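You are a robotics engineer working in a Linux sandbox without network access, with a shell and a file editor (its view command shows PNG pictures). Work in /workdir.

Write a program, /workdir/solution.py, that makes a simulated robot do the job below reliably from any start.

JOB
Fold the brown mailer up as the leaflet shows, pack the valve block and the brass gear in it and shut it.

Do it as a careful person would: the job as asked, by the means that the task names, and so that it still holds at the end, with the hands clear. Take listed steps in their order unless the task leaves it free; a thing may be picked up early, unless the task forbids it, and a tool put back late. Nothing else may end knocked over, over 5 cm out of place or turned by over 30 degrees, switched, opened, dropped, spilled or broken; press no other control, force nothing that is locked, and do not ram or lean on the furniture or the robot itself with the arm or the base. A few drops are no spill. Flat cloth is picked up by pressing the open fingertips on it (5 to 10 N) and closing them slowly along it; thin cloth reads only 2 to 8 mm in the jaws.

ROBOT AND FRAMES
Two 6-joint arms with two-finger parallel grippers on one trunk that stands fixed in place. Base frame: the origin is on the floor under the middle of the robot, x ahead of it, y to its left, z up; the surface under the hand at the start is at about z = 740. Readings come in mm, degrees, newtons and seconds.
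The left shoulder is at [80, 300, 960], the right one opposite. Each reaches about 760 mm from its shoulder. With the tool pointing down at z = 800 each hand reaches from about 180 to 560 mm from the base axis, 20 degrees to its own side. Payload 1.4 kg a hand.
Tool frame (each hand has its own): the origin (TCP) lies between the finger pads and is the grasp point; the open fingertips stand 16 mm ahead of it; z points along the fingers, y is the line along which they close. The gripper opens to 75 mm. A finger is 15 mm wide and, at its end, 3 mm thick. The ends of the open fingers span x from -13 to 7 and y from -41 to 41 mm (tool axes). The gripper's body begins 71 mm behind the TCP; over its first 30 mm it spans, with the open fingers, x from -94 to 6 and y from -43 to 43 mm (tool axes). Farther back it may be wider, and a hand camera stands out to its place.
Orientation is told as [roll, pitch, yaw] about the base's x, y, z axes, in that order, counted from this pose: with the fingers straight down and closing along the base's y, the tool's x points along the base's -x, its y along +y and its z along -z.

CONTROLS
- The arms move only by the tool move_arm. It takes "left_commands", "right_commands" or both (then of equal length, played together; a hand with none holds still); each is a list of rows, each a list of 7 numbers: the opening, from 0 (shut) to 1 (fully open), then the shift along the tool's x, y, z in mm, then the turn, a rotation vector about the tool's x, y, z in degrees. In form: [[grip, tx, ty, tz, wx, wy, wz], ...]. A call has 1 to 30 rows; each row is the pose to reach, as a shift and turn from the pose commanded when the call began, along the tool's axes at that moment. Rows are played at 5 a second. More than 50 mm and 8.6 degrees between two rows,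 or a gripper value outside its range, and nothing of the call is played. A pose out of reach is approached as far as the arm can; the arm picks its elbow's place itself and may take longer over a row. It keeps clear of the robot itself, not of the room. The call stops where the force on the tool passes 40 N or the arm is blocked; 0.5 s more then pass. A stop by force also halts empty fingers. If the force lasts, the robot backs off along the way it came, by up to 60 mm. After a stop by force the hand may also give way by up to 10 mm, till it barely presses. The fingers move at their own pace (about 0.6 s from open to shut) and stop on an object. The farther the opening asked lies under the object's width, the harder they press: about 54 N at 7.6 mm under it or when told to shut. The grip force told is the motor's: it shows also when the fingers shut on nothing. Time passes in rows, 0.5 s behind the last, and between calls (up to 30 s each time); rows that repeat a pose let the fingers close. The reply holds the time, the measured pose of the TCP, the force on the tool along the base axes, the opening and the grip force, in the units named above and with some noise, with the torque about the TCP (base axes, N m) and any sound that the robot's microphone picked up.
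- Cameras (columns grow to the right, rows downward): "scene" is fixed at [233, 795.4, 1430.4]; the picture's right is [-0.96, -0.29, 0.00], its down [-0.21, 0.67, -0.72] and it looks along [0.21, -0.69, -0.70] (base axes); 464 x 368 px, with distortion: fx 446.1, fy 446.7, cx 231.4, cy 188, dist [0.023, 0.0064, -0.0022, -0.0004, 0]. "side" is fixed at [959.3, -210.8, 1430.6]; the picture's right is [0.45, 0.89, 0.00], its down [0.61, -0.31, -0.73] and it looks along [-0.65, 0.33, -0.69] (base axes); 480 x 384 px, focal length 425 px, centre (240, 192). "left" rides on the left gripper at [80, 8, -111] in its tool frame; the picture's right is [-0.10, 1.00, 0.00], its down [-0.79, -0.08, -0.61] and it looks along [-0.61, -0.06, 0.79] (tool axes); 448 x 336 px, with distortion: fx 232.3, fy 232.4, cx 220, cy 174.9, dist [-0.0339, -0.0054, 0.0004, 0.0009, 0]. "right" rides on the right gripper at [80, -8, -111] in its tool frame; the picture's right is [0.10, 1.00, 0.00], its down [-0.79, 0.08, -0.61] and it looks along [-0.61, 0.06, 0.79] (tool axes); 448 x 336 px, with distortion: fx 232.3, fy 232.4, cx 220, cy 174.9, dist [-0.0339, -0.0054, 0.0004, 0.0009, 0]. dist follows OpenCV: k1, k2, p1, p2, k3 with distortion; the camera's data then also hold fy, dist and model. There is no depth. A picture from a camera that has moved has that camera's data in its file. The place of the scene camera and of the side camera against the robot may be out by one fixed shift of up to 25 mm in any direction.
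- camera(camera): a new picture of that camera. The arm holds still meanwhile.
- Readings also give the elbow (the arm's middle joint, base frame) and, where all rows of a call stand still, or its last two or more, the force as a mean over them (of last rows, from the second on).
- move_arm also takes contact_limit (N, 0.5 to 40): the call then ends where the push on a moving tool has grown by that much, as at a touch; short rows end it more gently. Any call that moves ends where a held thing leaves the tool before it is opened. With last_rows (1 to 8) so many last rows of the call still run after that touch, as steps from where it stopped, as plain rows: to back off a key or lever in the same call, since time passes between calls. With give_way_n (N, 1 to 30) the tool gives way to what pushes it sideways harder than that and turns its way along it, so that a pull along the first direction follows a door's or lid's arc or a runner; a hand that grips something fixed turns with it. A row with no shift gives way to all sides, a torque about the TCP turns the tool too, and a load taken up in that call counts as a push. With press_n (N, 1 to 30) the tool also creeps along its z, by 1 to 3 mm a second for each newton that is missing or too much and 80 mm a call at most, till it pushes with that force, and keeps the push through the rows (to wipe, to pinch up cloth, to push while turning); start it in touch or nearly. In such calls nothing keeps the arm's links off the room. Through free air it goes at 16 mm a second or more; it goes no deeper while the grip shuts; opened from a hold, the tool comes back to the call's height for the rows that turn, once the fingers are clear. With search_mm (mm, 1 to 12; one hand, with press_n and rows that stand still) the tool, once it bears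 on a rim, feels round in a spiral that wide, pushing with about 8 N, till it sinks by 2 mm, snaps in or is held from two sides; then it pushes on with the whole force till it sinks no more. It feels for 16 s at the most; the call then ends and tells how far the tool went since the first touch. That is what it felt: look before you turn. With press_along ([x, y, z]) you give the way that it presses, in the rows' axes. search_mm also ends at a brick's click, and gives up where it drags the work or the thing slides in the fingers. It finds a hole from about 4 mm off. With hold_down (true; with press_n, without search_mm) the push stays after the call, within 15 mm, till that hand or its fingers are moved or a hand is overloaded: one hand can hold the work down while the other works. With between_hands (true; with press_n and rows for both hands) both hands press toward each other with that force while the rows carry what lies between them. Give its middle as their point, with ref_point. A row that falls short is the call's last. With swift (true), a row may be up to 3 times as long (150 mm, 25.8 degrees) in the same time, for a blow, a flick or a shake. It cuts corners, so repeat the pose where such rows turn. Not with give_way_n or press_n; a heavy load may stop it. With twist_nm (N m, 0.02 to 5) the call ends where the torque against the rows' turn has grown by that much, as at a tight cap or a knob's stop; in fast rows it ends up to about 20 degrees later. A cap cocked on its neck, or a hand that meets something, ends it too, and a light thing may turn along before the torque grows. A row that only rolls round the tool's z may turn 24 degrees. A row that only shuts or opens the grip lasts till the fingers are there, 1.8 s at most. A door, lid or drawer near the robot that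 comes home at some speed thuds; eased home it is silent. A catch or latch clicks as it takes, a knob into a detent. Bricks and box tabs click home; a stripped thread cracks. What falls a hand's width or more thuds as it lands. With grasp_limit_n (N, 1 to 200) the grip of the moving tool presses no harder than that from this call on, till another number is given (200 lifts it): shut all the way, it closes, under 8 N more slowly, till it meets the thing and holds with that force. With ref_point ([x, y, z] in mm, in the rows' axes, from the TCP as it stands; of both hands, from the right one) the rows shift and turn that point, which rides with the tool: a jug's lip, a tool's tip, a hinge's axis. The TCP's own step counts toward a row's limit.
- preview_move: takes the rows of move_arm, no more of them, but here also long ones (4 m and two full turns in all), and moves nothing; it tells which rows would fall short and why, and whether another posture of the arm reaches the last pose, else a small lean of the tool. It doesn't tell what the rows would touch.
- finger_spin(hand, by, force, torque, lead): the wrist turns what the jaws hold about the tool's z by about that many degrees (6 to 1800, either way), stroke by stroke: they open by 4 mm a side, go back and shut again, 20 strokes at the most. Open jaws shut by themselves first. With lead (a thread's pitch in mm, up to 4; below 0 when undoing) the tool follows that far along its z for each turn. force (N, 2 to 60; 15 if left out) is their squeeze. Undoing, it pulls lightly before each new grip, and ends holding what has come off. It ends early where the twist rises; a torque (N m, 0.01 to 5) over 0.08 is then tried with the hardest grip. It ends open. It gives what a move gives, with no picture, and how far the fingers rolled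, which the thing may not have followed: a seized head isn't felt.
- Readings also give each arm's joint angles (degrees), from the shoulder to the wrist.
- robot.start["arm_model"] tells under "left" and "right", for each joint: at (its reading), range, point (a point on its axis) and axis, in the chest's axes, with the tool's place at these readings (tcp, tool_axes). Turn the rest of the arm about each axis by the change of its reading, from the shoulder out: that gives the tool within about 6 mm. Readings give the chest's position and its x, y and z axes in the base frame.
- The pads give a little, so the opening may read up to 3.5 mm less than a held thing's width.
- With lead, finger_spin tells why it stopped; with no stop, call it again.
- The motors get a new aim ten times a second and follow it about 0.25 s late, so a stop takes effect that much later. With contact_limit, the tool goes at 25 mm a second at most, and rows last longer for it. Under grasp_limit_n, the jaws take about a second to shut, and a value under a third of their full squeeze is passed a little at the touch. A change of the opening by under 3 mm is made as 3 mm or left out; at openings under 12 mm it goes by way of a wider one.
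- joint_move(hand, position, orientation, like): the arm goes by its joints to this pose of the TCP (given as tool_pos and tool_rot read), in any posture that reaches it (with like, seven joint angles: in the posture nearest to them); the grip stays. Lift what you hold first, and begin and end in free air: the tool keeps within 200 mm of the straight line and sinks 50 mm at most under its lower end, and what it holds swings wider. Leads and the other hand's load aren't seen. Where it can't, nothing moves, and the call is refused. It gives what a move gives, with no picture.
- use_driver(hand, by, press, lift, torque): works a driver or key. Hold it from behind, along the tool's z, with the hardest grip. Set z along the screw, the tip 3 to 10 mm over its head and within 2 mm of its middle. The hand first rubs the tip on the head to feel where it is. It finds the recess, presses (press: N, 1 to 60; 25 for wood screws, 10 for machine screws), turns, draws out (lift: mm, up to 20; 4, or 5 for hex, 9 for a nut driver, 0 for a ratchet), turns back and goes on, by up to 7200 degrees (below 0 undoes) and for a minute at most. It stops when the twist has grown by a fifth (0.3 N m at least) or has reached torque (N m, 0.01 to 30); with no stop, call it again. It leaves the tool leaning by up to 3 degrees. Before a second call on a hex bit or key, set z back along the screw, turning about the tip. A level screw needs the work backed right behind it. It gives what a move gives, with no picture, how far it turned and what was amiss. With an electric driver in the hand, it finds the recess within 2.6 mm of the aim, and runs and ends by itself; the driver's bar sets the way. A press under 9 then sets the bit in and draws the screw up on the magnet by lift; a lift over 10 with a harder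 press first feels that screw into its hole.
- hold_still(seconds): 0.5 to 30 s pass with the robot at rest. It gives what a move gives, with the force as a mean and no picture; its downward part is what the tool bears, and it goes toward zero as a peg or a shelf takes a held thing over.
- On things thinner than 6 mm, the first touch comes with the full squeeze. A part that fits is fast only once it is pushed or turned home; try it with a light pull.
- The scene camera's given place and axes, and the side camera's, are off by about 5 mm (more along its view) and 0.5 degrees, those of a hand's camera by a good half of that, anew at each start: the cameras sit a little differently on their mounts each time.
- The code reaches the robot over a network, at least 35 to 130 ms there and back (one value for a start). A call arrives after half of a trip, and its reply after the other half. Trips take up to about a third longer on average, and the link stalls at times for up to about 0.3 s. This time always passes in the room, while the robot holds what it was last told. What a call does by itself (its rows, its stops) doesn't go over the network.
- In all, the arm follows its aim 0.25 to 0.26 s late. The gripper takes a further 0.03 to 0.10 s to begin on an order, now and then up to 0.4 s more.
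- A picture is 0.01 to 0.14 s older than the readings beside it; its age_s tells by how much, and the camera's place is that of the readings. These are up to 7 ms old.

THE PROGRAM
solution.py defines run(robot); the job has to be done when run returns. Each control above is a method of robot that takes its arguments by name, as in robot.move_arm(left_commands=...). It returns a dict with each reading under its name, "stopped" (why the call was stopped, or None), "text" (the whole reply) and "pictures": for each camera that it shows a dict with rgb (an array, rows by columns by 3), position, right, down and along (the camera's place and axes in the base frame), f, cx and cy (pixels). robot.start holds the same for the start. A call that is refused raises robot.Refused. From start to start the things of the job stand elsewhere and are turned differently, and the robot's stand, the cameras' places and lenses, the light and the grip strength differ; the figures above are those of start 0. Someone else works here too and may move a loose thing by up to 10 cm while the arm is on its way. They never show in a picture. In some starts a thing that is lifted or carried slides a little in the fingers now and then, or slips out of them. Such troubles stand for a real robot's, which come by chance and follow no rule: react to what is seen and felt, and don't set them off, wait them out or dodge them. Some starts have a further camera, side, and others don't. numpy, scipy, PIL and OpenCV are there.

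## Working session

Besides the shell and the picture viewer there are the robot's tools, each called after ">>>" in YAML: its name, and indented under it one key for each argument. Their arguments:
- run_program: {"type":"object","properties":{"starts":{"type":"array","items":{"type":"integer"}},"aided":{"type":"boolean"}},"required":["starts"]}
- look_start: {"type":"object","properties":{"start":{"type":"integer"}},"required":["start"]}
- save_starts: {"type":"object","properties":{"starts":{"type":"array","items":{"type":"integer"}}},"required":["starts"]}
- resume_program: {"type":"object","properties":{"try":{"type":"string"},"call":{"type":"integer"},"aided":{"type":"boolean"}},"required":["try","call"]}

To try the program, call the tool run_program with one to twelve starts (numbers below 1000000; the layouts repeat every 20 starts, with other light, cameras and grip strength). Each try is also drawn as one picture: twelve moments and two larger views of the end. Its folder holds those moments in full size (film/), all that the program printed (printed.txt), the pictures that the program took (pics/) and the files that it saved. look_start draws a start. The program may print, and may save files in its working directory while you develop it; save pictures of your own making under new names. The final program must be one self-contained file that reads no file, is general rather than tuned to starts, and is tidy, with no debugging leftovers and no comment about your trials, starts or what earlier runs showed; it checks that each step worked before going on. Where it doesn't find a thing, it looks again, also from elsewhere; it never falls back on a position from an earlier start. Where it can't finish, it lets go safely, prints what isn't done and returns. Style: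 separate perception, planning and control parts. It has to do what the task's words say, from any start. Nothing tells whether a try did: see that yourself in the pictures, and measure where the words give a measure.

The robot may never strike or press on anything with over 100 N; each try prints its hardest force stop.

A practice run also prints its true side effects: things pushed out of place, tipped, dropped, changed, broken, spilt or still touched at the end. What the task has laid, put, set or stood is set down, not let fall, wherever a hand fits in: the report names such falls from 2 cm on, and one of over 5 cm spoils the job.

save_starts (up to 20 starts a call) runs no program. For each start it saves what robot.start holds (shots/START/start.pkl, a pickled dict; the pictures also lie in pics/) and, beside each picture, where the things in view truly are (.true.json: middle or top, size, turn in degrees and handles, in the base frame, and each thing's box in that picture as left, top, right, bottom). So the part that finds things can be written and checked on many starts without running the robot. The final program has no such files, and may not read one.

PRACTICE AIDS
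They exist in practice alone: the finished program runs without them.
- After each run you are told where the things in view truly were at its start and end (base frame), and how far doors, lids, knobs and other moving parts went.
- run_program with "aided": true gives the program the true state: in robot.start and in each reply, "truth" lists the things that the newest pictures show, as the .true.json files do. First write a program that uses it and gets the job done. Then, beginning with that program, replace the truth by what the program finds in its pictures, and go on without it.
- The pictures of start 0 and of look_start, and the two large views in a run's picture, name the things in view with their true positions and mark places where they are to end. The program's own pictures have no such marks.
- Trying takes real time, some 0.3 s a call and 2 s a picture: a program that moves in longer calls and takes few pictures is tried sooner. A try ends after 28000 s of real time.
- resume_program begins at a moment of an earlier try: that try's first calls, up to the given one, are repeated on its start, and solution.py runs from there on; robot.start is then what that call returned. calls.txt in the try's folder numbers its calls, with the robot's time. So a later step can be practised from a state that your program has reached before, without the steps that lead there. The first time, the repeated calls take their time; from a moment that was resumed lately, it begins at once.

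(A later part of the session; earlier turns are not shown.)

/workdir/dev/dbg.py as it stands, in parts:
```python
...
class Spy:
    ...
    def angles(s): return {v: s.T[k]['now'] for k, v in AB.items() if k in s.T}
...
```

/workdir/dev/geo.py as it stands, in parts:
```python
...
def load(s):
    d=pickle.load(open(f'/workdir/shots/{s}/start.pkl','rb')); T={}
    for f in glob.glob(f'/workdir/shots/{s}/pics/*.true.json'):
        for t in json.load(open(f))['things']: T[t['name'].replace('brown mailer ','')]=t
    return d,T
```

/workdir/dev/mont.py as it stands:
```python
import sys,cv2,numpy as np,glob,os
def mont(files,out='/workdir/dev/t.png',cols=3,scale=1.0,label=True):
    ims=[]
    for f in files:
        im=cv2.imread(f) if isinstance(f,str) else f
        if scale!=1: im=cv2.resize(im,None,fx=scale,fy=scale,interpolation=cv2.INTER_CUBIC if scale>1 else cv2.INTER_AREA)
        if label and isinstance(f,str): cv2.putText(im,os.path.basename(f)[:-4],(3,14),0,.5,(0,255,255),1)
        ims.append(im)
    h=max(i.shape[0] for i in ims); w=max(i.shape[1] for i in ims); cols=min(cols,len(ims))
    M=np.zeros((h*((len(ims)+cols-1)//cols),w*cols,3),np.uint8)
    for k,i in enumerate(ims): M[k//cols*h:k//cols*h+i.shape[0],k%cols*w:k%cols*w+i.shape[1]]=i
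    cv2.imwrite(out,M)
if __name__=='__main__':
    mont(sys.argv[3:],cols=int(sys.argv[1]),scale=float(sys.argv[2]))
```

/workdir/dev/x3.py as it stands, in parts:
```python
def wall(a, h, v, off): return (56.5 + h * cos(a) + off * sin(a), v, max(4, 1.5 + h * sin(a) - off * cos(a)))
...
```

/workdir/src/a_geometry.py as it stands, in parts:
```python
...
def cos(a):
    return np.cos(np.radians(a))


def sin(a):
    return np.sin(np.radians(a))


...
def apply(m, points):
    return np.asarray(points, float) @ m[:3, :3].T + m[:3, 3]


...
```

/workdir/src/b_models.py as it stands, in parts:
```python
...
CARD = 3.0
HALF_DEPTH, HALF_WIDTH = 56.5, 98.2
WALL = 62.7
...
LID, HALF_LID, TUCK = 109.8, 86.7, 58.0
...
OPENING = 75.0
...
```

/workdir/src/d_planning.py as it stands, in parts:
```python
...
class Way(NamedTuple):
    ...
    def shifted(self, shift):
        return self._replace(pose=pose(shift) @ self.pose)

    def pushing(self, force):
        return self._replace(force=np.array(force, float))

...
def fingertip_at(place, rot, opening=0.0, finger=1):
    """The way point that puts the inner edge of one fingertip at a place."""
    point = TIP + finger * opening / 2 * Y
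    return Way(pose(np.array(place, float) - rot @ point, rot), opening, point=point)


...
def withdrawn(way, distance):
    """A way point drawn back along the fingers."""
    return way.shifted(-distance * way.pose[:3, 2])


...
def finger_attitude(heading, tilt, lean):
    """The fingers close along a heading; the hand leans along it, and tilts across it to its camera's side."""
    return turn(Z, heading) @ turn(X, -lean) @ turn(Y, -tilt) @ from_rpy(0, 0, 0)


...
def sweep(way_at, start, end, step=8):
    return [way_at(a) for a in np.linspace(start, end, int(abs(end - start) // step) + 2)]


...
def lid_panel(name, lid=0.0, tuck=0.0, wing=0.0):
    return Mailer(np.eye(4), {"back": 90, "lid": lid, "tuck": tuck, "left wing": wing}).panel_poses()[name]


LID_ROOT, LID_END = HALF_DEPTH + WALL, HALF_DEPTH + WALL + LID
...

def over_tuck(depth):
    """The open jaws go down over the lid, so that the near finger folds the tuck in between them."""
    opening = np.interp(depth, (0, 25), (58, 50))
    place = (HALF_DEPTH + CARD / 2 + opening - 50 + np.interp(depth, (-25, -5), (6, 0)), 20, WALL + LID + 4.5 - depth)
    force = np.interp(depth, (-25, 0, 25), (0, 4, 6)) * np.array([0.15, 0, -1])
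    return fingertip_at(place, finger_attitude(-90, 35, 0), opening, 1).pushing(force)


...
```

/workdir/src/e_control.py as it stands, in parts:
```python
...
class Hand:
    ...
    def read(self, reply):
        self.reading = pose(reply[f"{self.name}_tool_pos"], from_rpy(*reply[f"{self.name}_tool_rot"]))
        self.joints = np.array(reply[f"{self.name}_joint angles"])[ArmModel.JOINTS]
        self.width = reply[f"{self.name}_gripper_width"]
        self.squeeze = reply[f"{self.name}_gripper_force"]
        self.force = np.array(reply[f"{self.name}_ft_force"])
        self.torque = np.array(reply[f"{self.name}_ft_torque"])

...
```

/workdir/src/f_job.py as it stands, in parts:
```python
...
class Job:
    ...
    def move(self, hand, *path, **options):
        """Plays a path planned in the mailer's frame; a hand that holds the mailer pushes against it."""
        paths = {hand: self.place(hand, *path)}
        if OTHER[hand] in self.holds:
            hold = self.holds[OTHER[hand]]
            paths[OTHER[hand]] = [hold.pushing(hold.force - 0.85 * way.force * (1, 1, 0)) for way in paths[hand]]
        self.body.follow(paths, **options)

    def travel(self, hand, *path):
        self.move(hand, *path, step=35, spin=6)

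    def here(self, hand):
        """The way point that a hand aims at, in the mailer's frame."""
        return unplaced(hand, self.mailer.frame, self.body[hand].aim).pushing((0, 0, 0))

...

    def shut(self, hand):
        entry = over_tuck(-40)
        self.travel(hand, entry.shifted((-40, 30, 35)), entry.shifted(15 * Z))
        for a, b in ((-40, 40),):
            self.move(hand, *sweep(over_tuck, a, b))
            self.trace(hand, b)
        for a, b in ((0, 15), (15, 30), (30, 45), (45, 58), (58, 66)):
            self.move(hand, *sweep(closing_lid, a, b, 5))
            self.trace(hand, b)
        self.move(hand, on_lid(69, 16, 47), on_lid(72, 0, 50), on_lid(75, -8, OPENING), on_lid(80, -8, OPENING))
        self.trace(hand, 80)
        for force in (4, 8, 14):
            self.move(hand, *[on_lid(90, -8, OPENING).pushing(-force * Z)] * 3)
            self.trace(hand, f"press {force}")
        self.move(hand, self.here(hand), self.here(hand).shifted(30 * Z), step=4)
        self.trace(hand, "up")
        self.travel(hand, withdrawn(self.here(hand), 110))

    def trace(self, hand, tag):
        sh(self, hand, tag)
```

```bash
cd /workdir && cat dev/dbg.py dev/seq.py dev/x16.py dev/build.sh dev/chk.py dev/dry.py
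```

```text
# ---------------------------------------------------------------- development helpers
import pickle, base64, time, traceback
np.set_printoptions(precision=1, suppress=True, linewidth=200)
AB = {'front wall': 'front', 'back wall': 'back', 'lid': 'lid', 'tuck flap': 'tuck'}
for _h in HANDS:
    AB.update({f'{_h} front ear': f'{_h} front ear', f'{_h} back ear': f'{_h} back ear', f'{_h} outer wall': f'{_h} outer',
               f'{_h} wall top': f'{_h} rim', f'{_h} inner wall': f'{_h} inner', f'{_h} lid wing': f'{_h} wing'})
def short(n): return ''.join(x[0] for x in n.split()) if ' ' in n else n[0].upper()
class Spy:
    verbose = False; seen = None
    def diff(s):
        f = s.fine(); now = dict(x=f[0, 3], y=f[1, 3], yaw=yaw_of(f), tilt=s.T['brown mailer']['tilt'], **{short(k): v for k, v in s.angles().items()})
        if s.seen is None: s.seen = now
        ch = {k: v for k, v in now.items() if abs(v - s.seen.get(k, 0)) > (1.5 if k in ('x', 'y', 'yaw') else 2.5)}
        if ch:
            st = [f'{f.name}:{f.lineno}' for f in traceback.extract_stack() if f.name not in ('move', 'travel', '<module>', 'call', 'diff', '_send', 'follow', 'run', 'grip')]
            print(f'  ~{s.n} {st[-1]}', ' '.join(f'{k}={v:.0f}' for k, v in ch.items())); s.seen = {**s.seen, **ch}
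    def __init__(s, robot, n=0):
        s.r = robot; s.start = robot.start; s.Refused = robot.Refused; s.n = n; s.T = {}; s.fresh = set(); s.last = dict(robot.start); s.take(robot.start)
    def take(s, r):
        s.last.update(r)
        for t in r.get('truth', []): s.T[t['name'].replace('brown mailer ', '')] = t
        if 'truth' in r: s.fresh = {AB.get(t['name'].replace('brown mailer ', '')) for t in r['truth']}
    def __getattr__(s, name):
        def call(**kw):
            if name != 'preview_move' or True: s.n += 1
            r = getattr(s.r, name)(**kw); s.take(r)
            extra = {k: v for k, v in r.items() if not k.startswith(('left_', 'right_', 'chest', 'truth', 'pict', 'text', 'time', 'stopped', 'taken', 'left joints', 'right joints'))}
            if extra or r.get('stopped'): print(f'#{s.n} EXTRA', str(extra)[:200], r.get('stopped'))
            if Spy.verbose and 'brown mailer' in s.T: s.diff()
            return r
        return call
    def frame(s):
        m = s.T['brown mailer']; return on_table(*m['centre'][:2], m['yaw'] + 90, TABLE)
    def fine(s):
        A, B = [(0, 0)], [s.T['brown mailer']['centre'][:2]]
        for k, p in (('front wall', (-56.5, 0)), ('back wall', (56.5, 0)), ('left outer wall', (0, 98.2)), ('right outer wall', (0, -98.2))):
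            if k in s.T and np.linalg.norm(apply(s.frame(), (*p, 0))[:2] - s.T[k]['pivot'][:2]) < 4: A.append(p); B.append(s.T[k]['pivot'][:2])
        if len(A) < 3: return s.frame()
        a, b = np.array(A) @ (1, 1j), np.array(B) @ (1, 1j); r = ((b - b.mean()) * (a - a.mean()).conj()).sum(); r /= abs(r); c = b.mean() - r * a.mean()
        return on_table(c.real, c.imag, np.degrees(np.angle(r)), TABLE)
    def boxed(s): return s.angles().get('right inner', 0) > 80 and s.angles().get('right outer', 0) > 85
    def angles(s): return {v: s.T[k]['now'] for k, v in AB.items() if k in s.T}
    def state(s):
        m = s.T.get('brown mailer')
        if not m: return ''
        f = s.fine()
        return f"{f[0,3]:.1f} {f[1,3]:.1f} y{yaw_of(f):.1f} t{m['tilt']} " + ' '.join(f"{short(k)}={v:.0f}{'' if k in s.fresh else '?'}" for k, v in s.angles().items() if abs(v) >= 1.5 and not (s.boxed() and k not in ('lid', 'tuck') and 87 < v < 92.5))
def show(body, frame, h, tag=''):
    H = body[h]; tip = H.aim.point; I = inverse(frame); r = lambda v: ' '.join(f'{x:.1f}' for x in v)
    print(f"#{body.robot.n} {tag} {h[0]} tip={r(apply(I @ H.pose, tip))} err={r(apply(I @ H.pose, tip) - apply(I @ H.aim.pose, tip))} P={r(H.push(tip) @ frame[:3, :3])} |F|={np.linalg.norm(H.force):.0f} w={H.width:.0f}/{H.squeeze:.0f} | {body.robot.state()}")
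def save(name, body, **more):
    import sys, types
    m = types.ModuleType('sol'); m.__dict__.update(globals()); sys.modules['sol'] = m
    for v in list(globals().values()):
        if isinstance(v, type) and v.__module__ == __name__: v.__module__ = 'sol'
    spy = body.robot; body.robot = None
    pickle.dump(dict(body=body, n=spy.n, T=spy.T, **more), open(f'{name}.pkl', 'wb')); body.robot = spy
    print('SAVED', name, spy.n)
def restore(robot):
    import io
    class U(pickle.Unpickler):
        def find_class(s, m, n): return globals()[n] if m == 'sol' else super().find_class(m, n)
    d = U(io.BytesIO(base64.b64decode(STATE))).load(); spy = Spy(robot, d['n']); spy.T = {**d['T'], **spy.T}; d['body'].robot = spy
    for H in d['body'].hands.values(): H.read(robot.start)
    return d
def truly(job, look=True):
    spy = job.body.robot
    if look: job.body.look('scene'); job.body.wait()
    job.mailer = Mailer(job.G @ spy.fine(), spy.angles()); print(f'#{spy.n}', spy.state())
def sh(job, h, tag=''): show(job.body, job.mailer.frame, h, tag)
def keep(name, job): save(name, job.body, F=job.mailer.frame, G=job.G, holds=job.holds)
def resume(robot):
    d = restore(robot); job = Job(d['body'], Mailer(d['F'], d['body'].robot.angles())); job.G = d.get('G'); job.holds = d.get('holds', {})
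    return job
def run(robot):
    try: main(robot)
    except Exception: print(traceback.format_exc()[-700:])
PARK = Way(pose((260, 430, 950), from_rpy(0, 0, 0)), OPENING)
def survey_poses(hand, frame):
    out = []
    for lean, swing, spin, dist, at in ((5, 0, 0, 260, (40, 30)), (45, 0, 0, 260, (60, 40)), (50, 10, -70, 240, (30, 40)), (25, -30, 80, 250, (30, 50)), (35, 60, -10, 250, (30, 40)), (5, 0, -110, 250, (40, 30))):
        out.append(Way(looking_at(np.array([*at, 0.]), dist, attitude(lean, swing, spin)), OPENING))
    return placed(hand, pose(frame[:3, 3]), out)
def begin(robot):
    body = Body(Spy(robot)); spy = body.robot
    body.follow({h: placed(h, np.eye(4), [PARK]) for h in HANDS}, step=40)
    body.look('scene'); F = spy.frame(); S = []
    for h in HANDS:
        for p in survey_poses(h, F):
            if p.pose[2, 3] < 800: p.pose[2, 3] = 800
            try: body.jump(h, p)
            except Trouble as t: print(str(t)[:90]); continue
            s = Sighting(body.look(h), F, 0)
            if s.good: S.append(s)
        body.jump(h, placed(h, np.eye(4), [PARK])[0])
    cal, (F2,) = calibrate({h: body[h].calibration for h in HANDS}, [F], S)
    for h in HANDS: body[h].calibration = cal[h]
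    body.look('scene'); body.wait()
    job = Job(body, Mailer(F2)); job.G = F2 @ inverse(spy.fine()); print('sightings', len(S), 'G', motion_vector(inverse(spy.fine()) @ F2))
    return job
def back1(job, see):
    grip = lambda u: {h: fingertip_at((u, 135, 3.5), attitude(15, 15)) for h in HANDS}
    job.rest(*HANDS); job.drag(on_table(np.clip(job.mailer.frame[0, 3], 295, 350), 0, 0, TABLE), grip(10)); job.rest(*HANDS); see()
    job.hold('right', holding(15, 15, 35, 22))
    job.lift_edge('left', BACK_EAR, 58); see(left_back_ear=27)
    job.lift_by_ear_root('left'); see(back=24)
    job.push_lid('left', job.mailer.angles['back'], 85); job.let_go('right'); job.rest(*HANDS); see(back=42)
    job.drag(on_table(362, 0, 0, TABLE), grip(-15)); job.rest(*HANDS); see()
def front(job, see):
    job.rest('left'); job.travel('right', withdrawn(HOLDING_IN_LINE, 90).shifted((-30, 0, 20))); job.hold('right', HOLDING_IN_LINE, 16); see()
    job.lift_edge('left', FRONT, 80); see(front=38)
    job.push_front_wall('left', job.mailer.angles['front']); see(front=90, left_front_ear=-48, right_front_ear=-48)
    job.rest('left'); job.let_go('right')
def back2(job, see):
    job.rest(*HANDS); job.hold('right', HOLDING_OUTSIDE, 16)
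    job.push_lid('left', job.mailer.angles['back'], 118); job.let_go('right'); job.rest(*HANDS); see(back=60)
def ears(job, see):
    for hand in HANDS:
        job.rest(hand); job.travel(OTHER[hand], withdrawn(HOLDING_ASIDE, 120).shifted(30 * Y)); job.hold(OTHER[hand], HOLDING_ASIDE, 14)
        for wall in ('back', 'front'):
            job.fold_ear(hand, wall); see(**{f'{hand}_{wall}_ear': 90}); job.rest(hand)
        if hand == 'right': job.nudge_front_wall(hand); job.rest(hand); see(front=90)
        job.let_go(OTHER[hand])
def left_side(job, see):
    job.rest('left'); job.travel('right', withdrawn(HOLDING_ASIDE, 120).shifted(30 * Y)); job.hold('right', HOLDING_ASIDE, 14)
    job.lift_edge('left', SIDE_WALL, 48); job.let_go('right'); see(left_outer=12, left_rim=10)
    job.travel('right', job.here('right').shifted((0, 30, 50))); job.hold_back_wall('right')
    job.raise_side('left'); job.turn_back_wall('right', 90); job.roll_side('left'); job.seat_side('left')
def right_side(job, see):
    job.hold_side('left'); job.release('right'); job.rest('right'); see()
    job.lift_edge('right', SIDE_WALL, 48); see(right_outer=12, right_rim=10)
    job.raise_side('right'); job.roll_side('right'); job.seat_side('right')
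def wings(job, see):
    for hand in HANDS:
        job.rest(*HANDS); job.hold_front_wall(OTHER[hand]); see()
        job.fold_wing(hand); job.rest(hand); job.release(OTHER[hand]); see(**{f'{hand}_wing': 90})
    job.rest(*HANDS)
def packing(job, see, items):
    for hand, frame, width in items[::-1]:
        job.pack(hand, frame, width, (2, 32)); job.rest(hand); see()
def closing(job, see):
    job.bend_tuck('left'); see(tuck=34); job.shut('left'); job.rest('left'); see()
def main(robot):
    job = resume(robot); body = job.body; spy = body.robot; see = lambda **k: truly(job); see()
    job.shut('left'); job.rest('left'); see()
#!/bin/bash
# dev/build.sh [experiment file] [state pickle]: builds solution.py
cd /workdir
cat src/[a-z]_*.py > solution.py
if [ -n "$1" ]; then
  cat dev/dbg.py >> solution.py
  if [ -n "$2" ]; then echo "STATE='$(base64 -w0 $2)'" >> solution.py; fi
  cat $1 >> solution.py
fi
python3 -c "import solution"
import sys,glob,pickle
sys.path.insert(0,'/workdir/dev')
for f in sorted(glob.glob('/workdir/src/[a-z]_*.py')): exec(open(f).read())
from scipy.spatial import ConvexHull
np.set_printoptions(precision=1,suppress=True,linewidth=220)
_st=pickle.load(open('/workdir/shots/17/start.pkl','rb'))
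ARMS={h:ArmModel(_st['arm_model'][h],np.array([0,0,960.])) for h in HANDS}
GRID={}
for n,o in OUTLINES.items():
    g=np.stack(np.meshgrid(np.arange(-120,290,2.5),np.arange(-232,233,2.5),[1.5]),-1).reshape(-1,3)
    GRID[n]=np.vstack([g[_within(o,g)],o,EDGE_POINT[EDGE_PANEL==list(OUTLINES).index(n)]])
def parts(w):
    return hand_parts(w)+[_cuboid((70,98),(-20,20),(-134,-106)),_cuboid((-20,80),(-12,12),(-128,-112))]
_H={}
def hulls(w):
    w=round(w)
    if w not in _H: _H[w]=[ConvexHull(p).equations for p in parts(w)]
    return _H[w]
def short(n): return ''.join(x[0] for x in n.split()) if ' ' in n else n
def clear(T,w,M,lim=6):
    out={}
    for n,P in M.panel_poses().items():
        q=apply(inverse(T)@P,GRID[n]); q=q[np.linalg.norm(q-[0,0,-70],axis=1)<175]
        if len(q):
            D=np.array([(q@e[:,:3].T+e[:,3]).max(1).min() for e in hulls(w)])-1.5
            if D.min()<lim: out[short(n)]=f"{D.min():.0f}@{'abcdABCDpyWKS'[D.argmin()]}"
    return out
def report(hand,way,M,tag='',q=None):
    T,w=way[:2]; a=ARMS[hand]; q,e=a.solve(T,q); P=np.vstack([apply(T,p) for p in parts(w)])
    far=apply(inverse(T),P)[:,2]<-20
    m=np.minimum(q-a.range[:,0],a.range[:,1]-q)
    pts=a.chain(q)[1]; low=P[P[:,2]<870]
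    print(f"{tag:>8} miss={e:.0f} q={q.round().astype(int)} marg={m.min():.0f}(j{m.argmin()}) low={P[far,2].min()-740:.0f} xmin={low[:,0].min(initial=999):.0f} xmax={P[:,0].max():.0f}",' '.join(f'{k}:{v}' for k,v in clear(T,w,M).items()))
    return q
def apart(a,b):
    """least gap between two hands (ways in the base frame)"""
    from scipy.spatial import Delaunay
    best=(999,)
    for x,y in ((a,b),(b,a)):
        for i,p in enumerate(parts(x.opening)):
            t=np.linspace(0,1,7)[:,None,None,None]; pts=(p[:,None]*t+p[None]*(1-t)).reshape(-1,3)
            q=apply(inverse(y.pose)@x.pose,pts)
            for j,e in enumerate(hulls(y.opening)):
                best=min(best,((q@e[:,:3].T+e[:,3]).max(1).min().round(),'abcdABCDpyWKS'[i],'abcdABCDpyWKS'[j]))
    return best
exec(open('/workdir/dev/chk.py').read())
class FakeRobot:
    Refused=RuntimeError; start=_st
class FakeBody(Body):
    job=None; quiet=False
    def __init__(s):
        Body.__init__(s,FakeRobot()); s.k=0
        for h in HANDS: s[h].aim=placed(h,pose((380,0,TABLE)),[REST])[0]
    def follow(s,paths,step=10.,spin=5.,**o):
        import traceback
        rows=s._rows(paths,min(step,12),spin); worst={}; s.k+=1
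        for i,row in enumerate(rows):
            for h,w in row.items():
                if len(rows)>1 and np.allclose(w.pose,s[h].aim.pose): continue
                H=s[h]; H.aim=w; q,e=H.model.solve(w.pose,H.aimed_joints); H.aimed_joints=H.joints=q; H.reading=w.pose; H.width=w.opening
                P=np.vstack([apply(w.pose,p) for p in parts(w.opening)]); far=apply(inverse(w.pose),P)[:,2]<-20
                m={'reach':(-e,-1),'joint':(np.minimum(q-H.model.range[:,0],H.model.range[:,1]-q).min(),8),'table':(P[far,2].min()-740,12),'shelf':(P[P[:,2]<870][:,0].min(initial=999)-175,8)}
                if step>20:
                    m.update({k+v[-2:]:(float(v[:-2]),10) for k,v in clear(w.pose,w.opening,s.job.mailer,10).items()})
                o=s[OTHER[h]].aim
                if i%2==0 and np.linalg.norm(o.pose[:3,3]-w.pose[:3,3])<260: m['hands']=(apart(w,o)[0],20)
                for k,(v,lim) in m.items():
                    k=h[0]+':'+k.split('@')[0]
                    if v<lim and v<worst.get(k,(999,))[0]: worst[k]=(round(v),f'{i+1}/{len(rows)}')
        st=[f'{f.name}:{f.lineno}' for f in traceback.extract_stack()[:-1] if f.name not in ('move','travel','<module>')]
        if worst: print(s.k,'>'.join(st[-2:]),'T' if step>20 else 'w',worst)
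    def wait(s,*a): pass
def dry(x0=365,y=0,yaw=0,**angles):
    b=FakeBody(); j=Job(b,Mailer(on_table(x0,y,yaw,TABLE))); b.job=j; j.note(**angles); j.trace=lambda *a:None
    for h in HANDS: b[h].aimed_joints=b[h].model.solve(b[h].aim.pose)[0]
    return j
```

```bash
cd /workdir && tail -30 runs/071_start17/printed.txt; ls runs/071_start17 runs/071_start17/film; tail -25 runs/068_start17/printed.txt; python3 -c "
import json
d=json.load(open('shots/17/pics/000_scene.true.json')) if False else None
import glob
f=glob.glob('shots/17/pics/*scene*.true.json')[0]
for t in json.load(open(f))['things'] if isinstance(json.load(open(f)),dict) else json.load(open(f)): 
    if any(k in t['name'] for k in ('tuck','lid','leaf')) or t['name']=='brown mailer': print(t)
"
```

```text
#296 386.6 -6.2 y-6.8 t0 
#298 grasp l tip=-6.4 317.9 4.6 err=0.7 -0.7 -0.9 P=3.3 1.2 -0.6 |F|=4 w=36/51 | 386.6 -6.2 y-6.8 t0 
#301 down l tip=3.6 32.4 8.7 err=-0.4 0.4 1.2 P=5.0 -2.4 -9.0 |F|=10 w=36/51 | 386.6 -6.2 y-6.8 t0 
#306 386.6 -6.2 y-6.8 t0 
valve block [ 1.7 31.6 11. ] -8.0
brass gear [  2.1 -30.8  11. ] 83.0
#311 387.0 -6.2 y-7.0 t0 
#321 387.0 -6.2 y-7.0 t0 
#326 388.2 -6.4 y-7.4 t0 
#336 388.4 -6.6 y-7.4 t0 L=-2
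#345 388.0 -6.8 y-7.0 t0 L=2 T=54
SAVED s17 345
#347 40 l tip=52.0 24.2 128.8 err=-6.0 4.2 -8.2 P=1.6 -1.0 -3.6 |F|=4 w=50/1 | 388.0 -6.8 y-7.0 t0 L=3 T=125
#348 15 l tip=31.9 25.3 120.6 err=-13.3 5.3 -14.5 P=-3.6 0.3 -1.9 |F|=5 w=50/2 | 386.4 -5.6 y-6.7 t0 L=17 T=122
#349 30 l tip=16.3 26.2 114.1 err=-11.1 6.2 -16.4 P=-3.4 1.2 0.8 |F|=4 w=50/3 | 384.2 -4.8 y-6.7 t0 L=31 T=121
#350 45 l tip=6.9 26.2 110.7 err=-1.0 6.2 -6.3 P=-3.5 0.4 -0.3 |F|=3 w=50/6 | 380.4 -4.0 y-6.1 t0 L=36 T=121
#351 58 l tip=4.6 25.8 107.2 err=6.9 5.8 1.9 P=0.5 -2.5 -8.0 |F|=9 w=49/10 | 379.8 -4.0 y-5.9 t0 L=38 T=123
#352 66 l tip=3.5 25.8 104.6 err=10.6 5.8 7.7 P=-1.3 -1.0 -7.9 |F|=7 w=48/12 | 379.4 -4.6 y-5.6 t0 L=40 T=124
#353 80 l tip=39.6 18.9 95.0 err=52.1 -1.1 14.1 P=-4.4 -2.1 -12.0 |F|=14 w=75/0 | 363.7 -0.7 y-13.3 t28 L=42 T=87
#354 press 4 l tip=34.1 15.7 86.0 err=47.9 -4.3 17.3 P=-4.7 -7.1 -20.0 |F|=25 w=75/0 | 357.3 4.3 y-18.1 t31 B=84 L=53 T=82
#355 press 8 l tip=33.7 16.5 84.0 err=47.5 -3.5 15.3 P=-3.1 -6.4 -25.7 |F|=30 w=75/0 | 357.3 4.3 y-18.1 t31 B=84 L=53 T=82
#356 press 14 l tip=33.3 16.6 82.3 err=47.1 -3.4 13.6 P=-3.7 -7.2 -33.9 |F|=39 w=74/0 | 357.3 4.3 y-18.1 t31 B=84 L=54 T=82
#357 up l tip=10.0 18.1 108.1 err=23.8 -1.9 9.4 P=-3.5 -1.7 -5.3 |F|=8 w=75/0 | 344.0 8.4 y-20.2 t6 L=19 T=80
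#361 338.0 19.2 y-20.3 t0 L=23 T=58
runs/071_start17:
calls.txt
film
film.png
pics
printed.txt
s17.pkl
solution.py

runs/071_start17/film:
00_528s.png
01_559s.png
02_575s.png
03_598s.png
04_606s.png
05_630s.png
06_630s.png
07_641s.png
08_665s.png
09_685s.png
10_717s.png
11_718s.png
#327 388.8 -6.4 y-7.4 t0 L=-2
#329 pinch l tip=56.8 26.0 213.3 err=0.3 1.0 -1.7 P=5.7 -1.4 0.5 |F|=7 w=2/51 | 389.0 -6.6 y-7.6 t0 
#330 bent l tip=15.9 27.6 179.8 err=-1.6 2.6 -6.9 P=1.9 -0.9 -7.9 |F|=8 w=2/51 | 389.0 -7.2 y-7.0 t1 L=2 T=73
#331 76 l tip=14.0 29.3 170.6 err=-3.0 4.3 -14.8 P=0.1 -0.1 -5.4 |F|=5 w=23/2 | 389.0 -7.2 y-7.0 t0 L=3 T=90
#332 100 l tip=12.8 29.7 152.1 err=-3.0 4.7 -16.2 P=2.3 -0.2 -6.7 |F|=7 w=23/2 | 389.0 -7.2 y-7.0 t0 L=6 T=120
#333 128 l tip=14.2 34.6 111.1 err=-9.1 9.6 -38.8 P=2.5 -0.5 -1.7 |F|=4 w=22/0 | 391.8 -6.6 y-8.5 t0 T=64
#337 392.6 -6.0 y-9.1 t0 T=49
SAVED s17 337
#340 80 l tip=19.4 23.4 178.7 err=5.0 3.4 -6.2 P=6.5 -1.9 -0.9 |F|=7 w=57/0 | 392.6 -6.0 y-9.1 t0 L=2 T=85
#341 100 l tip=18.8 23.0 163.7 err=4.9 3.0 -6.3 P=7.0 -2.4 -1.6 |F|=7 w=52/0 | 392.6 -6.0 y-9.1 t0 L=4 T=110
#342 125 l tip=19.7 22.8 148.3 err=-0.8 2.8 -4.2 P=-3.7 0.9 -3.6 |F|=6 w=37/1 | 392.6 -6.0 y-9.1 t0 L=3 T=131
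#343 170 l tip=47.3 22.3 134.5 err=-0.3 2.3 0.6 P=7.1 -3.5 -3.6 |F|=8 w=8/5 | 392.8 -6.0 y-9.1 t0 T=172
#344 lid 30 l tip=15.8 24.3 116.4 err=-7.6 4.3 -8.2 P=2.1 -1.8 -13.8 |F|=16 w=7/36 | 394.0 -6.0 y-9.3 t4 L=38 T=172
#345 lid 40 l tip=8.0 24.3 110.8 err=-5.4 4.3 -7.1 P=-2.2 -1.3 -2.1 |F|=3 w=45/3 | 384.6 -4.0 y-8.0 t0 L=35 T=135
#346 55 l tip=-0.7 23.9 99.7 err=-1.7 3.9 -5.2 P=-3.0 -0.1 -4.7 |F|=6 w=44/2 | 380.8 -2.6 y-7.4 t0 L=46 T=136
#347 70 l tip=-10.4 23.8 84.6 err=-2.7 3.8 -4.6 P=1.7 -1.8 -8.5 |F|=9 w=45/3 | 380.8 -2.6 y-7.4 t0 L=66 T=134
#348 80 l tip=-8.3 20.1 73.8 err=2.7 0.1 -3.9 P=-3.3 0.1 -3.3 |F|=5 w=75/0 | 374.6 -5.0 y-3.9 t0 L=80 T=99
#349 press 5 l tip=-8.6 19.5 65.2 err=3.7 -0.5 -0.5 P=-0.7 -0.5 -10.3 |F|=10 w=75/0 | 374.6 -5.0 y-3.9 t0 L=92 T=98
#350 press 10 l tip=-9.6 20.1 63.5 err=2.7 0.1 -2.2 P=-0.5 -3.1 -19.9 |F|=21 w=75/0 | 374.6 -5.0 y-3.9 t0 L=92 T=98
#351 press 16 l tip=-13.0 22.4 58.8 err=-0.7 2.4 -6.9 P=0.4 -2.9 -24.3 |F|=25 w=74/0 | 374.6 -5.0 y-3.9 t0 L=92 T=98
#356 373.4 -4.4 y-3.3 t0 L=62 T=105
{'name': 'brown mailer', 'centre': [379.0, 4.0, 741.0], 'size': [196.0, 113.0, 3.0], 'yaw': -98.0, 'tilt': 0, 'foot_top_z': [740.0, 743.0], 'box': [166, 186, 243, 227]}
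```

```bash
cd /workdir && python3 -c "
import json,glob
for f in glob.glob('shots/17/pics/*.true.json')[:4]:
    d=json.load(open(f)); 
    for t in (d['things'] if isinstance(d,dict) else d):
        if any(k in t['name'] for k in ('tuck','mailer lid','leaf')): print(f[-20:],t)
" | cut -c1-600; ls pics dev/*.png; python3 dev/mont.py 2 1 runs/068_start17/film/0[6-9]*.png
```

```text
dev/blank.png
dev/m_scene0.png
dev/m_scene1.png
dev/m_side.png
dev/m_side0.png
dev/m_side1.png
dev/s0_left.png
dev/s0_right.png
dev/s0_scene.png
dev/s0_side.png
dev/t.png

pics:
```

View /workdir/dev/t.png

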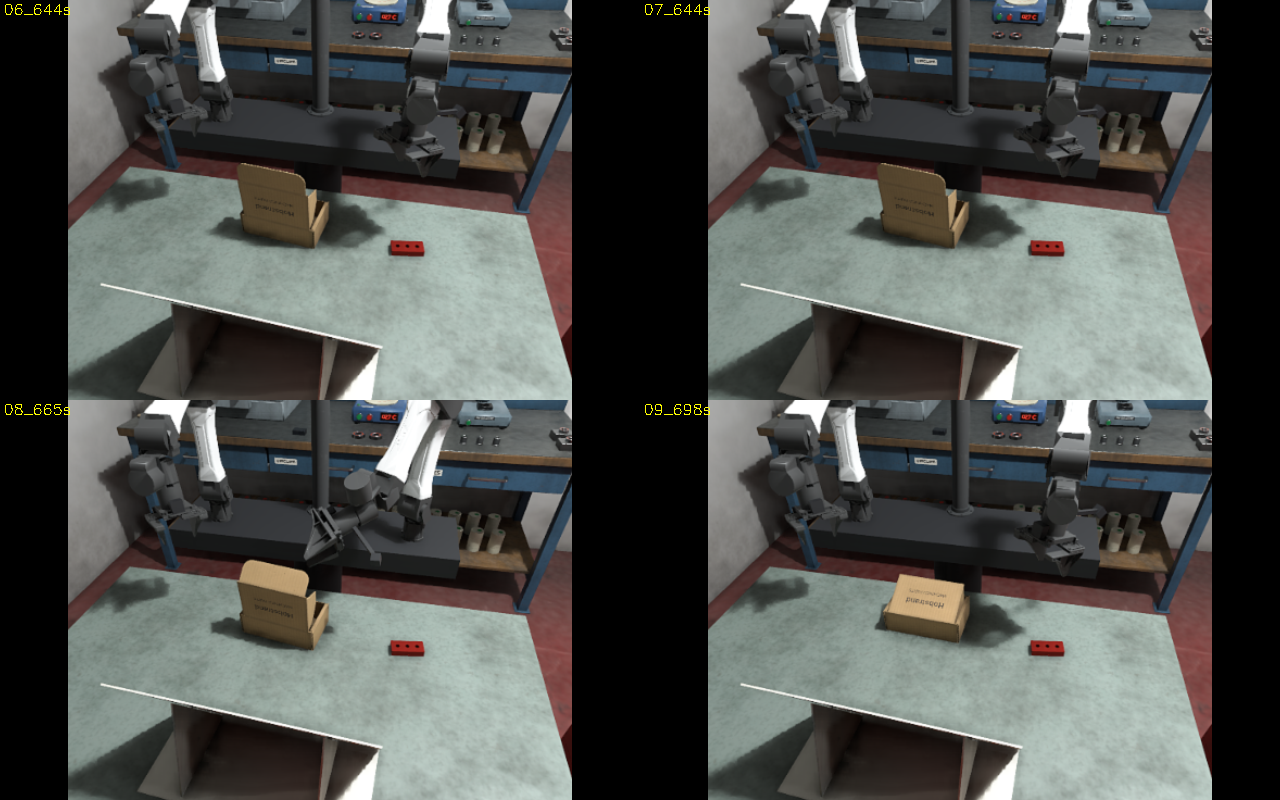

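```bash
cd /workdir
cat > dev/v2d.py <<'E'
import numpy as np
s_=lambda a:np.sin(np.radians(a)); c_=lambda a:np.cos(np.radians(a))
H=np.array([56.5,64.2])
def tuck(L,lean,d,w):
    up=np.array([-s_(L),c_(L)]); out=np.array([c_(L),s_(L)]); C=H+109.8*up
    dn=np.array([s_(lean),-c_(lean)]); y=np.array([-c_(lean),-s_(lean)])
    far=C-d*up+1.5*out if lean<=L else C+d*dn-1.5*y
    near=far+w*y
    for T in np.arange(60,178,.5):
        t=np.array([-s_(L+T),c_(L+T)]); P=C+np.linspace(0,58,59)[:,None]*t+1.5*np.array([c_(L+T),s_(L+T)])
        hit=((P-near)@y>0)&((P-near)@dn<0)
        if not hit.any(): break
    k=np.argmax(np.where((P-near)@dn<0,(P-near)@y,-99)); p=P[k]
    n=-y if k==58 else -np.array([c_(L+T),s_(L+T)])
    cr=lambda a,b:a[0]*b[1]-a[1]*b[0]
    N=260/abs(cr(p-C,n)); fp=far if lean<=L else C; fn=-out if lean<=L else y
    Nf=(338-cr(p-H,N*n))/cr(fp-H,fn)
    return T,k,far,near,C+58*t,N,Nf,N*n+Nf*fn
if __name__=='__main__':
  np.set_printoptions(precision=0,suppress=True)
  for L,lean,w in ((0,0,50),(8,16,50),(20,28,50),(30,33,50),(40,33,50),(50,28,48),(58,24,46),(66,20,45),(72,20,45),(58,34,46),(66,34,45),(72,34,45)):
    print(L,lean,w,' | '.join('d%d T%.0f k%d near%s tip%s F%s'%(d,r[0],r[1],r[3],r[4],r[7]) for d in (42,50,58) for r in [tuck(L,lean,d,w)]))
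E
python3 dev/v2d.py
```

```text
0 0 50 d42 T125 k58 near[  8. 132.] tip[  9. 141.] F[-6.  0.] | d50 T125 k58 near[  8. 124.] tip[  9. 141.] F[-8.  0.] | d58 T125 k58 near[  8. 116.] tip[  9. 141.] F[-11.   0.]
8 16 50 d42 T60 k58 near[  6. 119.] tip[-13. 195.] F[-5. -2.] | d50 T60 k58 near[  8. 111.] tip[-13. 195.] F[-5. -2.] | d58 T60 k58 near[ 11. 104.] tip[-13. 195.] F[-5. -2.]
20 28 50 d42 T60 k58 near[ -4. 108.] tip[-38. 177.] F[-5. -3.] | d50 T60 k58 near[ -0. 100.] tip[-38. 177.] F[-5. -3.] | d58 T60 k58 near[ 3. 93.] tip[-38. 177.] F[-5. -3.]
30 33 50 d42 T60 k58 near[-16.  98.] tip[-56. 159.] F[-5. -3.] | d50 T60 k58 near[-12.  91.] tip[-56. 159.] F[-5. -3.] | d58 T60 k58 near[-7. 84.] tip[-56. 159.] F[-5. -3.]
40 33 50 d42 T126 k58 near[-28.  90.] tip[-28.  92.] F[-4. -4.] | d50 T128 k58 near[-23.  84.] tip[-26.  92.] F[-5. -5.] | d58 T129 k58 near[-18.  78.] tip[-25.  91.] F[-6. -6.]
50 28 48 d42 T121 k49 near[-37.  86.] tip[-37.  77.] F[ 2. -5.] | d50 T128 k53 near[-31.  81.] tip[-30.  77.] F[ 0. -5.] | d58 T134 k58 near[-25.  76.] tip[-23.  77.] F[-3. -6.]
58 24 46 d42 T116 k39 near[-42.  83.] tip[-42.  65.] F[ 3. -6.] | d50 T126 k43 near[-35.  78.] tip[-33.  64.] F[ 2. -6.] | d58 T133 k48 near[-29.  74.] tip[-26.  65.] F[ 0. -7.]
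66 20 45 d42 T110 k31 near[-47.  78.] tip[-47.  51.] F[ 6. -6.] | d50 T123 k34 near[-40.  75.] tip[-35.  52.] F[ 4. -7.] | d58 T133 k39 near[-32.  71.] tip[-25.  54.] F[ 2. -8.]
72 20 45 d42 T108 k26 near[-50.  71.] tip[-48.  40.] F[ 8. -6.] | d50 T122 k29 near[-42.  69.] tip[-34.  42.] F[ 6. -7.] | d58 T178 k0 near[-35.  66.] tip[ 6. 78.] F[-7.e+17 -3.e+18]
58 34 46 d42 T122 k46 near[-38.  76.] tip[-37.  64.] F[ 3. -5.] | d50 T130 k51 near[-32.  71.] tip[-29.  65.] F[ 1. -5.] | d58 T136 k56 near[-25.  67.] tip[-23.  66.] F[-0. -6.]
66 34 45 d42 T118 k40 near[-42.  68.] tip[-39.  51.] F[ 4. -5.] | d50 T128 k44 near[-35.  65.] tip[-30.  52.] F[ 3. -6.] | d58 T135 k50 near[-28.  61.] tip[-23.  55.] F[ 1. -7.]
72 34 45 d42 T115 k36 near[-45.  61.] tip[-41.  41.] F[ 5. -5.] | d50 T126 k40 near[-37.  59.] tip[-30.  43.] F[ 4. -6.] | d58 T134 k45 near[-30.  56.] tip[-23.  46.] F[ 2. -7.]
```

```bash
cd /workdir && python3 - <<'E'
import re
p='src/d_planning.py'; s=open(p).read()
i=s.index('def over_tuck')
s=s[:i]+'''JAW_DEPTH = 57.0


def over_tuck(depth):
    """The open jaws go down over the lid till the palm lies on it, so that the near finger folds the tuck in."""
    opening = np.interp(depth, (0, 25), (58, 51))
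    place = (HALF_DEPTH + CARD / 2 + opening - 51 + np.interp(depth, (-25, -5), (6, 0)), 20, WALL + LID + 3 - depth)
    force = np.interp(depth, (-25, 0, 25, JAW_DEPTH), (0, 4, 5, 8)) * np.array([0.1, 0, -1])
    return fingertip_at(place, finger_attitude(-90, 35, 0), opening, 1).pushing(force)


def on_lid(angle, lean, opening, force=7.0):
    """The far finger bears on the lid: with its pad on the lid's end where it leans more than the lid, else with its tip."""
    rot, up = finger_attitude(-90, 35, -lean), np.array([-sin(max(angle, lean)), 0, cos(max(angle, lean))])
    place = apply(lid_panel("lid", lid=angle), (LID_END + CARD / 2, 20, 0)) - JAW_DEPTH * up + 3 * sin(angle) * Z
    return fingertip_at(place, rot, opening, 1).pushing((-np.interp(angle, (0, 13, 40, 60), (0, 1, 2, 0)), 0, -force))


def closing_lid(angle):
    """Lid and tuck lie between the jaws, which keep the tuck folded far enough to pass the front wall."""
    return on_lid(angle, np.interp(angle, (0, 8, 30, 42, 66), (0, 12, 34, 34, 24)), 51, np.interp(angle, (15, 40), (7, 9)))


'''
open(p,'w').write(s)
p='src/f_job.py'; s=open(p).read()
i=s.index('    def shut(');j=s.index('    def trace')
s=s[:i]+'''    def shut(self, hand):
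        entry = over_tuck(-40)
        self.travel(hand, entry.shifted((-40, 30, 35)), entry.shifted(15 * Z))
        self.move(hand, *sweep(over_tuck, -40, JAW_DEPTH))
        self.trace(hand, "in")
        for a, b in ((0, 15), (15, 30), (30, 45), (45, 58), (58, 68)):
            self.move(hand, *sweep(closing_lid, a, b, 5))
            self.trace(hand, b)
        if self.body.robot.angles()["lid"] < 58:
            return
        self.move(hand, on_lid(70, 12, 53, 9), on_lid(72, 0, 56, 9), on_lid(75, -8, OPENING, 9), on_lid(80, -8, OPENING, 9))
        self.trace(hand, 80)
        for force in (10, 15, 20):
            self.move(hand, *[on_lid(90, -8, OPENING, force)] * 3)
            self.trace(hand, f"press {force}")
        self.move(hand, self.here(hand), self.here(hand).shifted(30 * Z), step=4)
        self.trace(hand, "up")
        self.travel(hand, withdrawn(self.here(hand), 110))

'''+s[j:]
open(p,'w').write(s)
E
dev/build.sh dev/x16.py runs/071_start17/s17.pkl
```

```text
(no output)
```

>>> resume_program:
  try: "071_start17"
  call: 345
  aided: true

```text
start 17: the program ran to its end; ended at 707 s after 12 calls; force stops 0; side effects: none; picture: runs/072_start17/film.png
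truly, at the start (base frame, mm): brown mailer middle [379.0, 4.0, 741.0], turned -98.0 degrees; valve block middle [484.0, 325.0, 748.0], turned -75.0 degrees; brown mailer inside top [383.0, 3.0, 743.0], turned -98.0 degrees; brass gear middle [558.0, -288.0, 748.0], turned 89.0 degrees; brown mailer right inner wall middle [351.0, -194.0, 741.0], turned to 0.0 degrees (shut 90.0, open 0.0); brown mailer left inner wall middle [406.0, 201.0, 741.0], turned to 0.0 degrees (shut 90.0, open 0.0); brown mailer right wall top middle [356.0, -160.0, 741.0], turned to 0.0 degrees (shut 90.0, open 0.0); brown mailer left wall top middle [402.0, 167.0, 741.0], turned to 0.0 degrees (shut 90.0, open 0.0); brown mailer right outer wall middle [360.0, -125.0, 741.0], turned to -0.0 degrees (shut 90.0, open 0.0); brown mailer right front ear middle [276.0, -103.0, 741.0], turned to -0.0 degrees (shut 90.0, open 0.0); brown mailer left front ear middle [310.0, 135.0, 741.0], turned to -0.0 degrees (shut 90.0, open 0.0)
truly, at the end (base frame, mm): brown mailer middle [353.0, 33.0, 741.0], turned -85.0 degrees; valve block middle [361.0, 62.0, 751.0], turned 3.0 degrees; brass gear middle [360.0, 2.0, 751.0], turned 93.0 degrees; brown mailer left lid wing middle [363.0, 121.0, 851.0], turned to 90.8 degrees (shut 90.0, open 0.0); brown mailer left wall top middle [345.0, 128.0, 805.0], turned to 89.0 degrees (shut 90.0, open 0.0); brown mailer left outer wall middle [345.0, 131.0, 773.0], turned to 89.6 degrees (shut 90.0, open 0.0); brown mailer left inner wall middle [345.0, 124.0, 774.0], turned to 90.4 degrees (shut 90.0, open 0.0); brown mailer tuck flap middle [349.0, 32.0, 912.0], turned to 68.2 degrees (shut 90.0, open 0.0); brown mailer right lid wing middle [377.0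, -52.0, 851.0], turned to 91.0 degrees (shut 90.0, open 0.0); brown mailer right wall top middle [360.0, -62.0, 804.0], turned to 91.5 degrees (shut 90.0, open 0.0); brown mailer lid middle [392.0, 36.0, 857.0], turned to 15.1 degrees (shut 90.0, open 0.0); brown mailer right outer wall middle [361.0, -65.0, 773.0], turned to 89.6 degrees (shut 90.0, open 0.0); brown mailer right inner wall middle [360.0, -58.0, 773.0], turned to 87.9 degrees (shut 90.0, open 0.0); brown mailer front wall middle [297.0, 28.0, 773.0], turned to 90.5 degrees (shut 90.0, open 0.0); brown mailer back wall middle [408.0, 37.0, 773.0], turned to 91.2 degrees (shut 90.0, open 0.0)
truly, parts that move: brown mailer right inner wall turns from 90 (shut) to 0 (open) degrees: 0 at the start, 0 to 87.9 on the way, 87.9 at the end; brown mailer left inner wall turns from 90 (shut) to 0 (open) degrees: 0 at the start, 0 to 90.4 on the way, 90.4 at the end; brown mailer right wall top turns from 90 (shut) to 0 (open) degrees: 0 at the start, 0 to 91.6 on the way, 91.5 at the end; brown mailer left wall top turns from 90 (shut) to 0 (open) degrees: 0 at the start, 0 to 89.2 on the way, 89 at the end; brown mailer right outer wall turns from 90 (shut) to 0 (open) degrees: -0 at the start, -0 to 89.6 on the way, 89.6 at the end; brown mailer right front ear turns from 90 (shut) to 0 (open) degrees: -0 at the start, -0 to -0 on the way, -0 at the end; brown mailer left front ear turns from 90 (shut) to 0 (open) degrees: -0 at the start, -0 to -0 on the way, -0 at the end; brown mailer right lid wing turns from 90 (shut) to 0 (open) degrees: 0 at the start, 0 to 171.8 on the way, 91 at the end
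#347 387.2 -6.6 y-6.7 t0 T=56
#349 in l tip=52.7 24.8 108.5 err=-5.3 4.8 -10.0 P=0.0 -0.2 -9.0 |F|=11 w=52/1 | 387.2 -6.6 y-6.7 t0 L=4 T=126
#350 15 l tip=36.7 26.0 107.2 err=-11.0 6.0 -11.8 P=-1.0 0.2 -7.9 |F|=10 w=51/2 | 382.8 -5.6 y-5.8 t0 L=14 T=117
#351 30 l tip=23.7 26.0 101.6 err=-10.3 6.0 -13.9 P=4.0 -2.2 -11.6 |F|=12 w=52/3 | 382.8 -5.6 y-5.8 t0 L=29 T=116
#352 45 l tip=17.1 24.8 99.1 err=-2.0 4.8 -6.7 P=-5.0 0.6 -5.1 |F|=6 w=52/8 | 381.6 -5.0 y-6.1 t0 L=32 T=115
#353 58 l tip=18.4 24.7 98.6 err=7.1 4.7 1.8 P=-0.5 -1.9 -12.2 |F|=13 w=52/9 | 381.6 -5.0 y-6.1 t0 L=30 T=115
#354 68 l tip=21.1 24.8 97.0 err=14.4 4.8 8.3 P=2.8 -6.1 -19.4 |F|=22 w=52/9 | 381.6 -5.2 y-6.1 t0 L=32 T=115
#357 352.8 32.8 y4.6 t0 L=15 T=68
```

```bash
cd /workdir
python3 - <<'E'
p='src/d_planning.py'; s=open(p).read()
i=s.index('JAW_DEPTH')
s=s[:i]+'''JAW_DEPTH = 45.0


def over_tuck(depth):
    """The jaws go down over the lid and narrow, so that the near finger folds the tuck in between them."""
    opening = np.interp(depth, (0, 10, JAW_DEPTH), (56, 52, 40))
    place = (HALF_DEPTH + CARD / 2 + np.interp(depth, (-25, -5, 20), (14, 7, 2)), 20, WALL + LID + 3 - depth)
    force = np.interp(depth, (-25, 0, 25), (0, 4, 4)) * np.array([0.15, 0, -1])
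    return fingertip_at(place, finger_attitude(-90, 35, 0), opening, 1).pushing(force)


def on_lid(angle, lean, opening, force=7.0):
    """The far finger bears on the lid: with its pad on the lid's end where it leans more than the lid, else with its tip."""
    rot, up = finger_attitude(-90, 35, -lean), np.array([-sin(max(angle, lean)), 0, cos(max(angle, lean))])
    place = apply(lid_panel("lid", lid=angle), (LID_END + CARD / 2, 20, 0)) - JAW_DEPTH * up + 3 * sin(angle) * Z
    return fingertip_at(place, rot, opening, 1).pushing((-np.interp(angle, (0, 13, 40, 60), (0, 1, 2, 0)), 0, -force))


def closing_lid(angle):
    """Lid and tuck lie between the jaws, which keep the tuck folded far enough to pass the front wall."""
    lean = np.interp(angle, (0, 8, 26, 36, 66), (0, 12, 29, 29, 22))
    return on_lid(angle, lean, np.interp(angle, (30, 45), (40, 43.5)), np.interp(angle, (15, 40), (4, 7)))


'''
open(p,'w').write(s)
p='src/f_job.py'; s=open(p).read()
s=s.replace("on_lid(70, 12, 53, 9), on_lid(72, 0, 56, 9), on_lid(75, -8, OPENING, 9), on_lid(80, -8, OPENING, 9)","on_lid(70, 12, 47), on_lid(72, 0, 52), on_lid(75, -8, OPENING), on_lid(80, -8, OPENING)")
open(p,'w').write(s)
E
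dev/build.sh dev/x16.py runs/071_start17/s17.pkl
```

```text
(no output)
```

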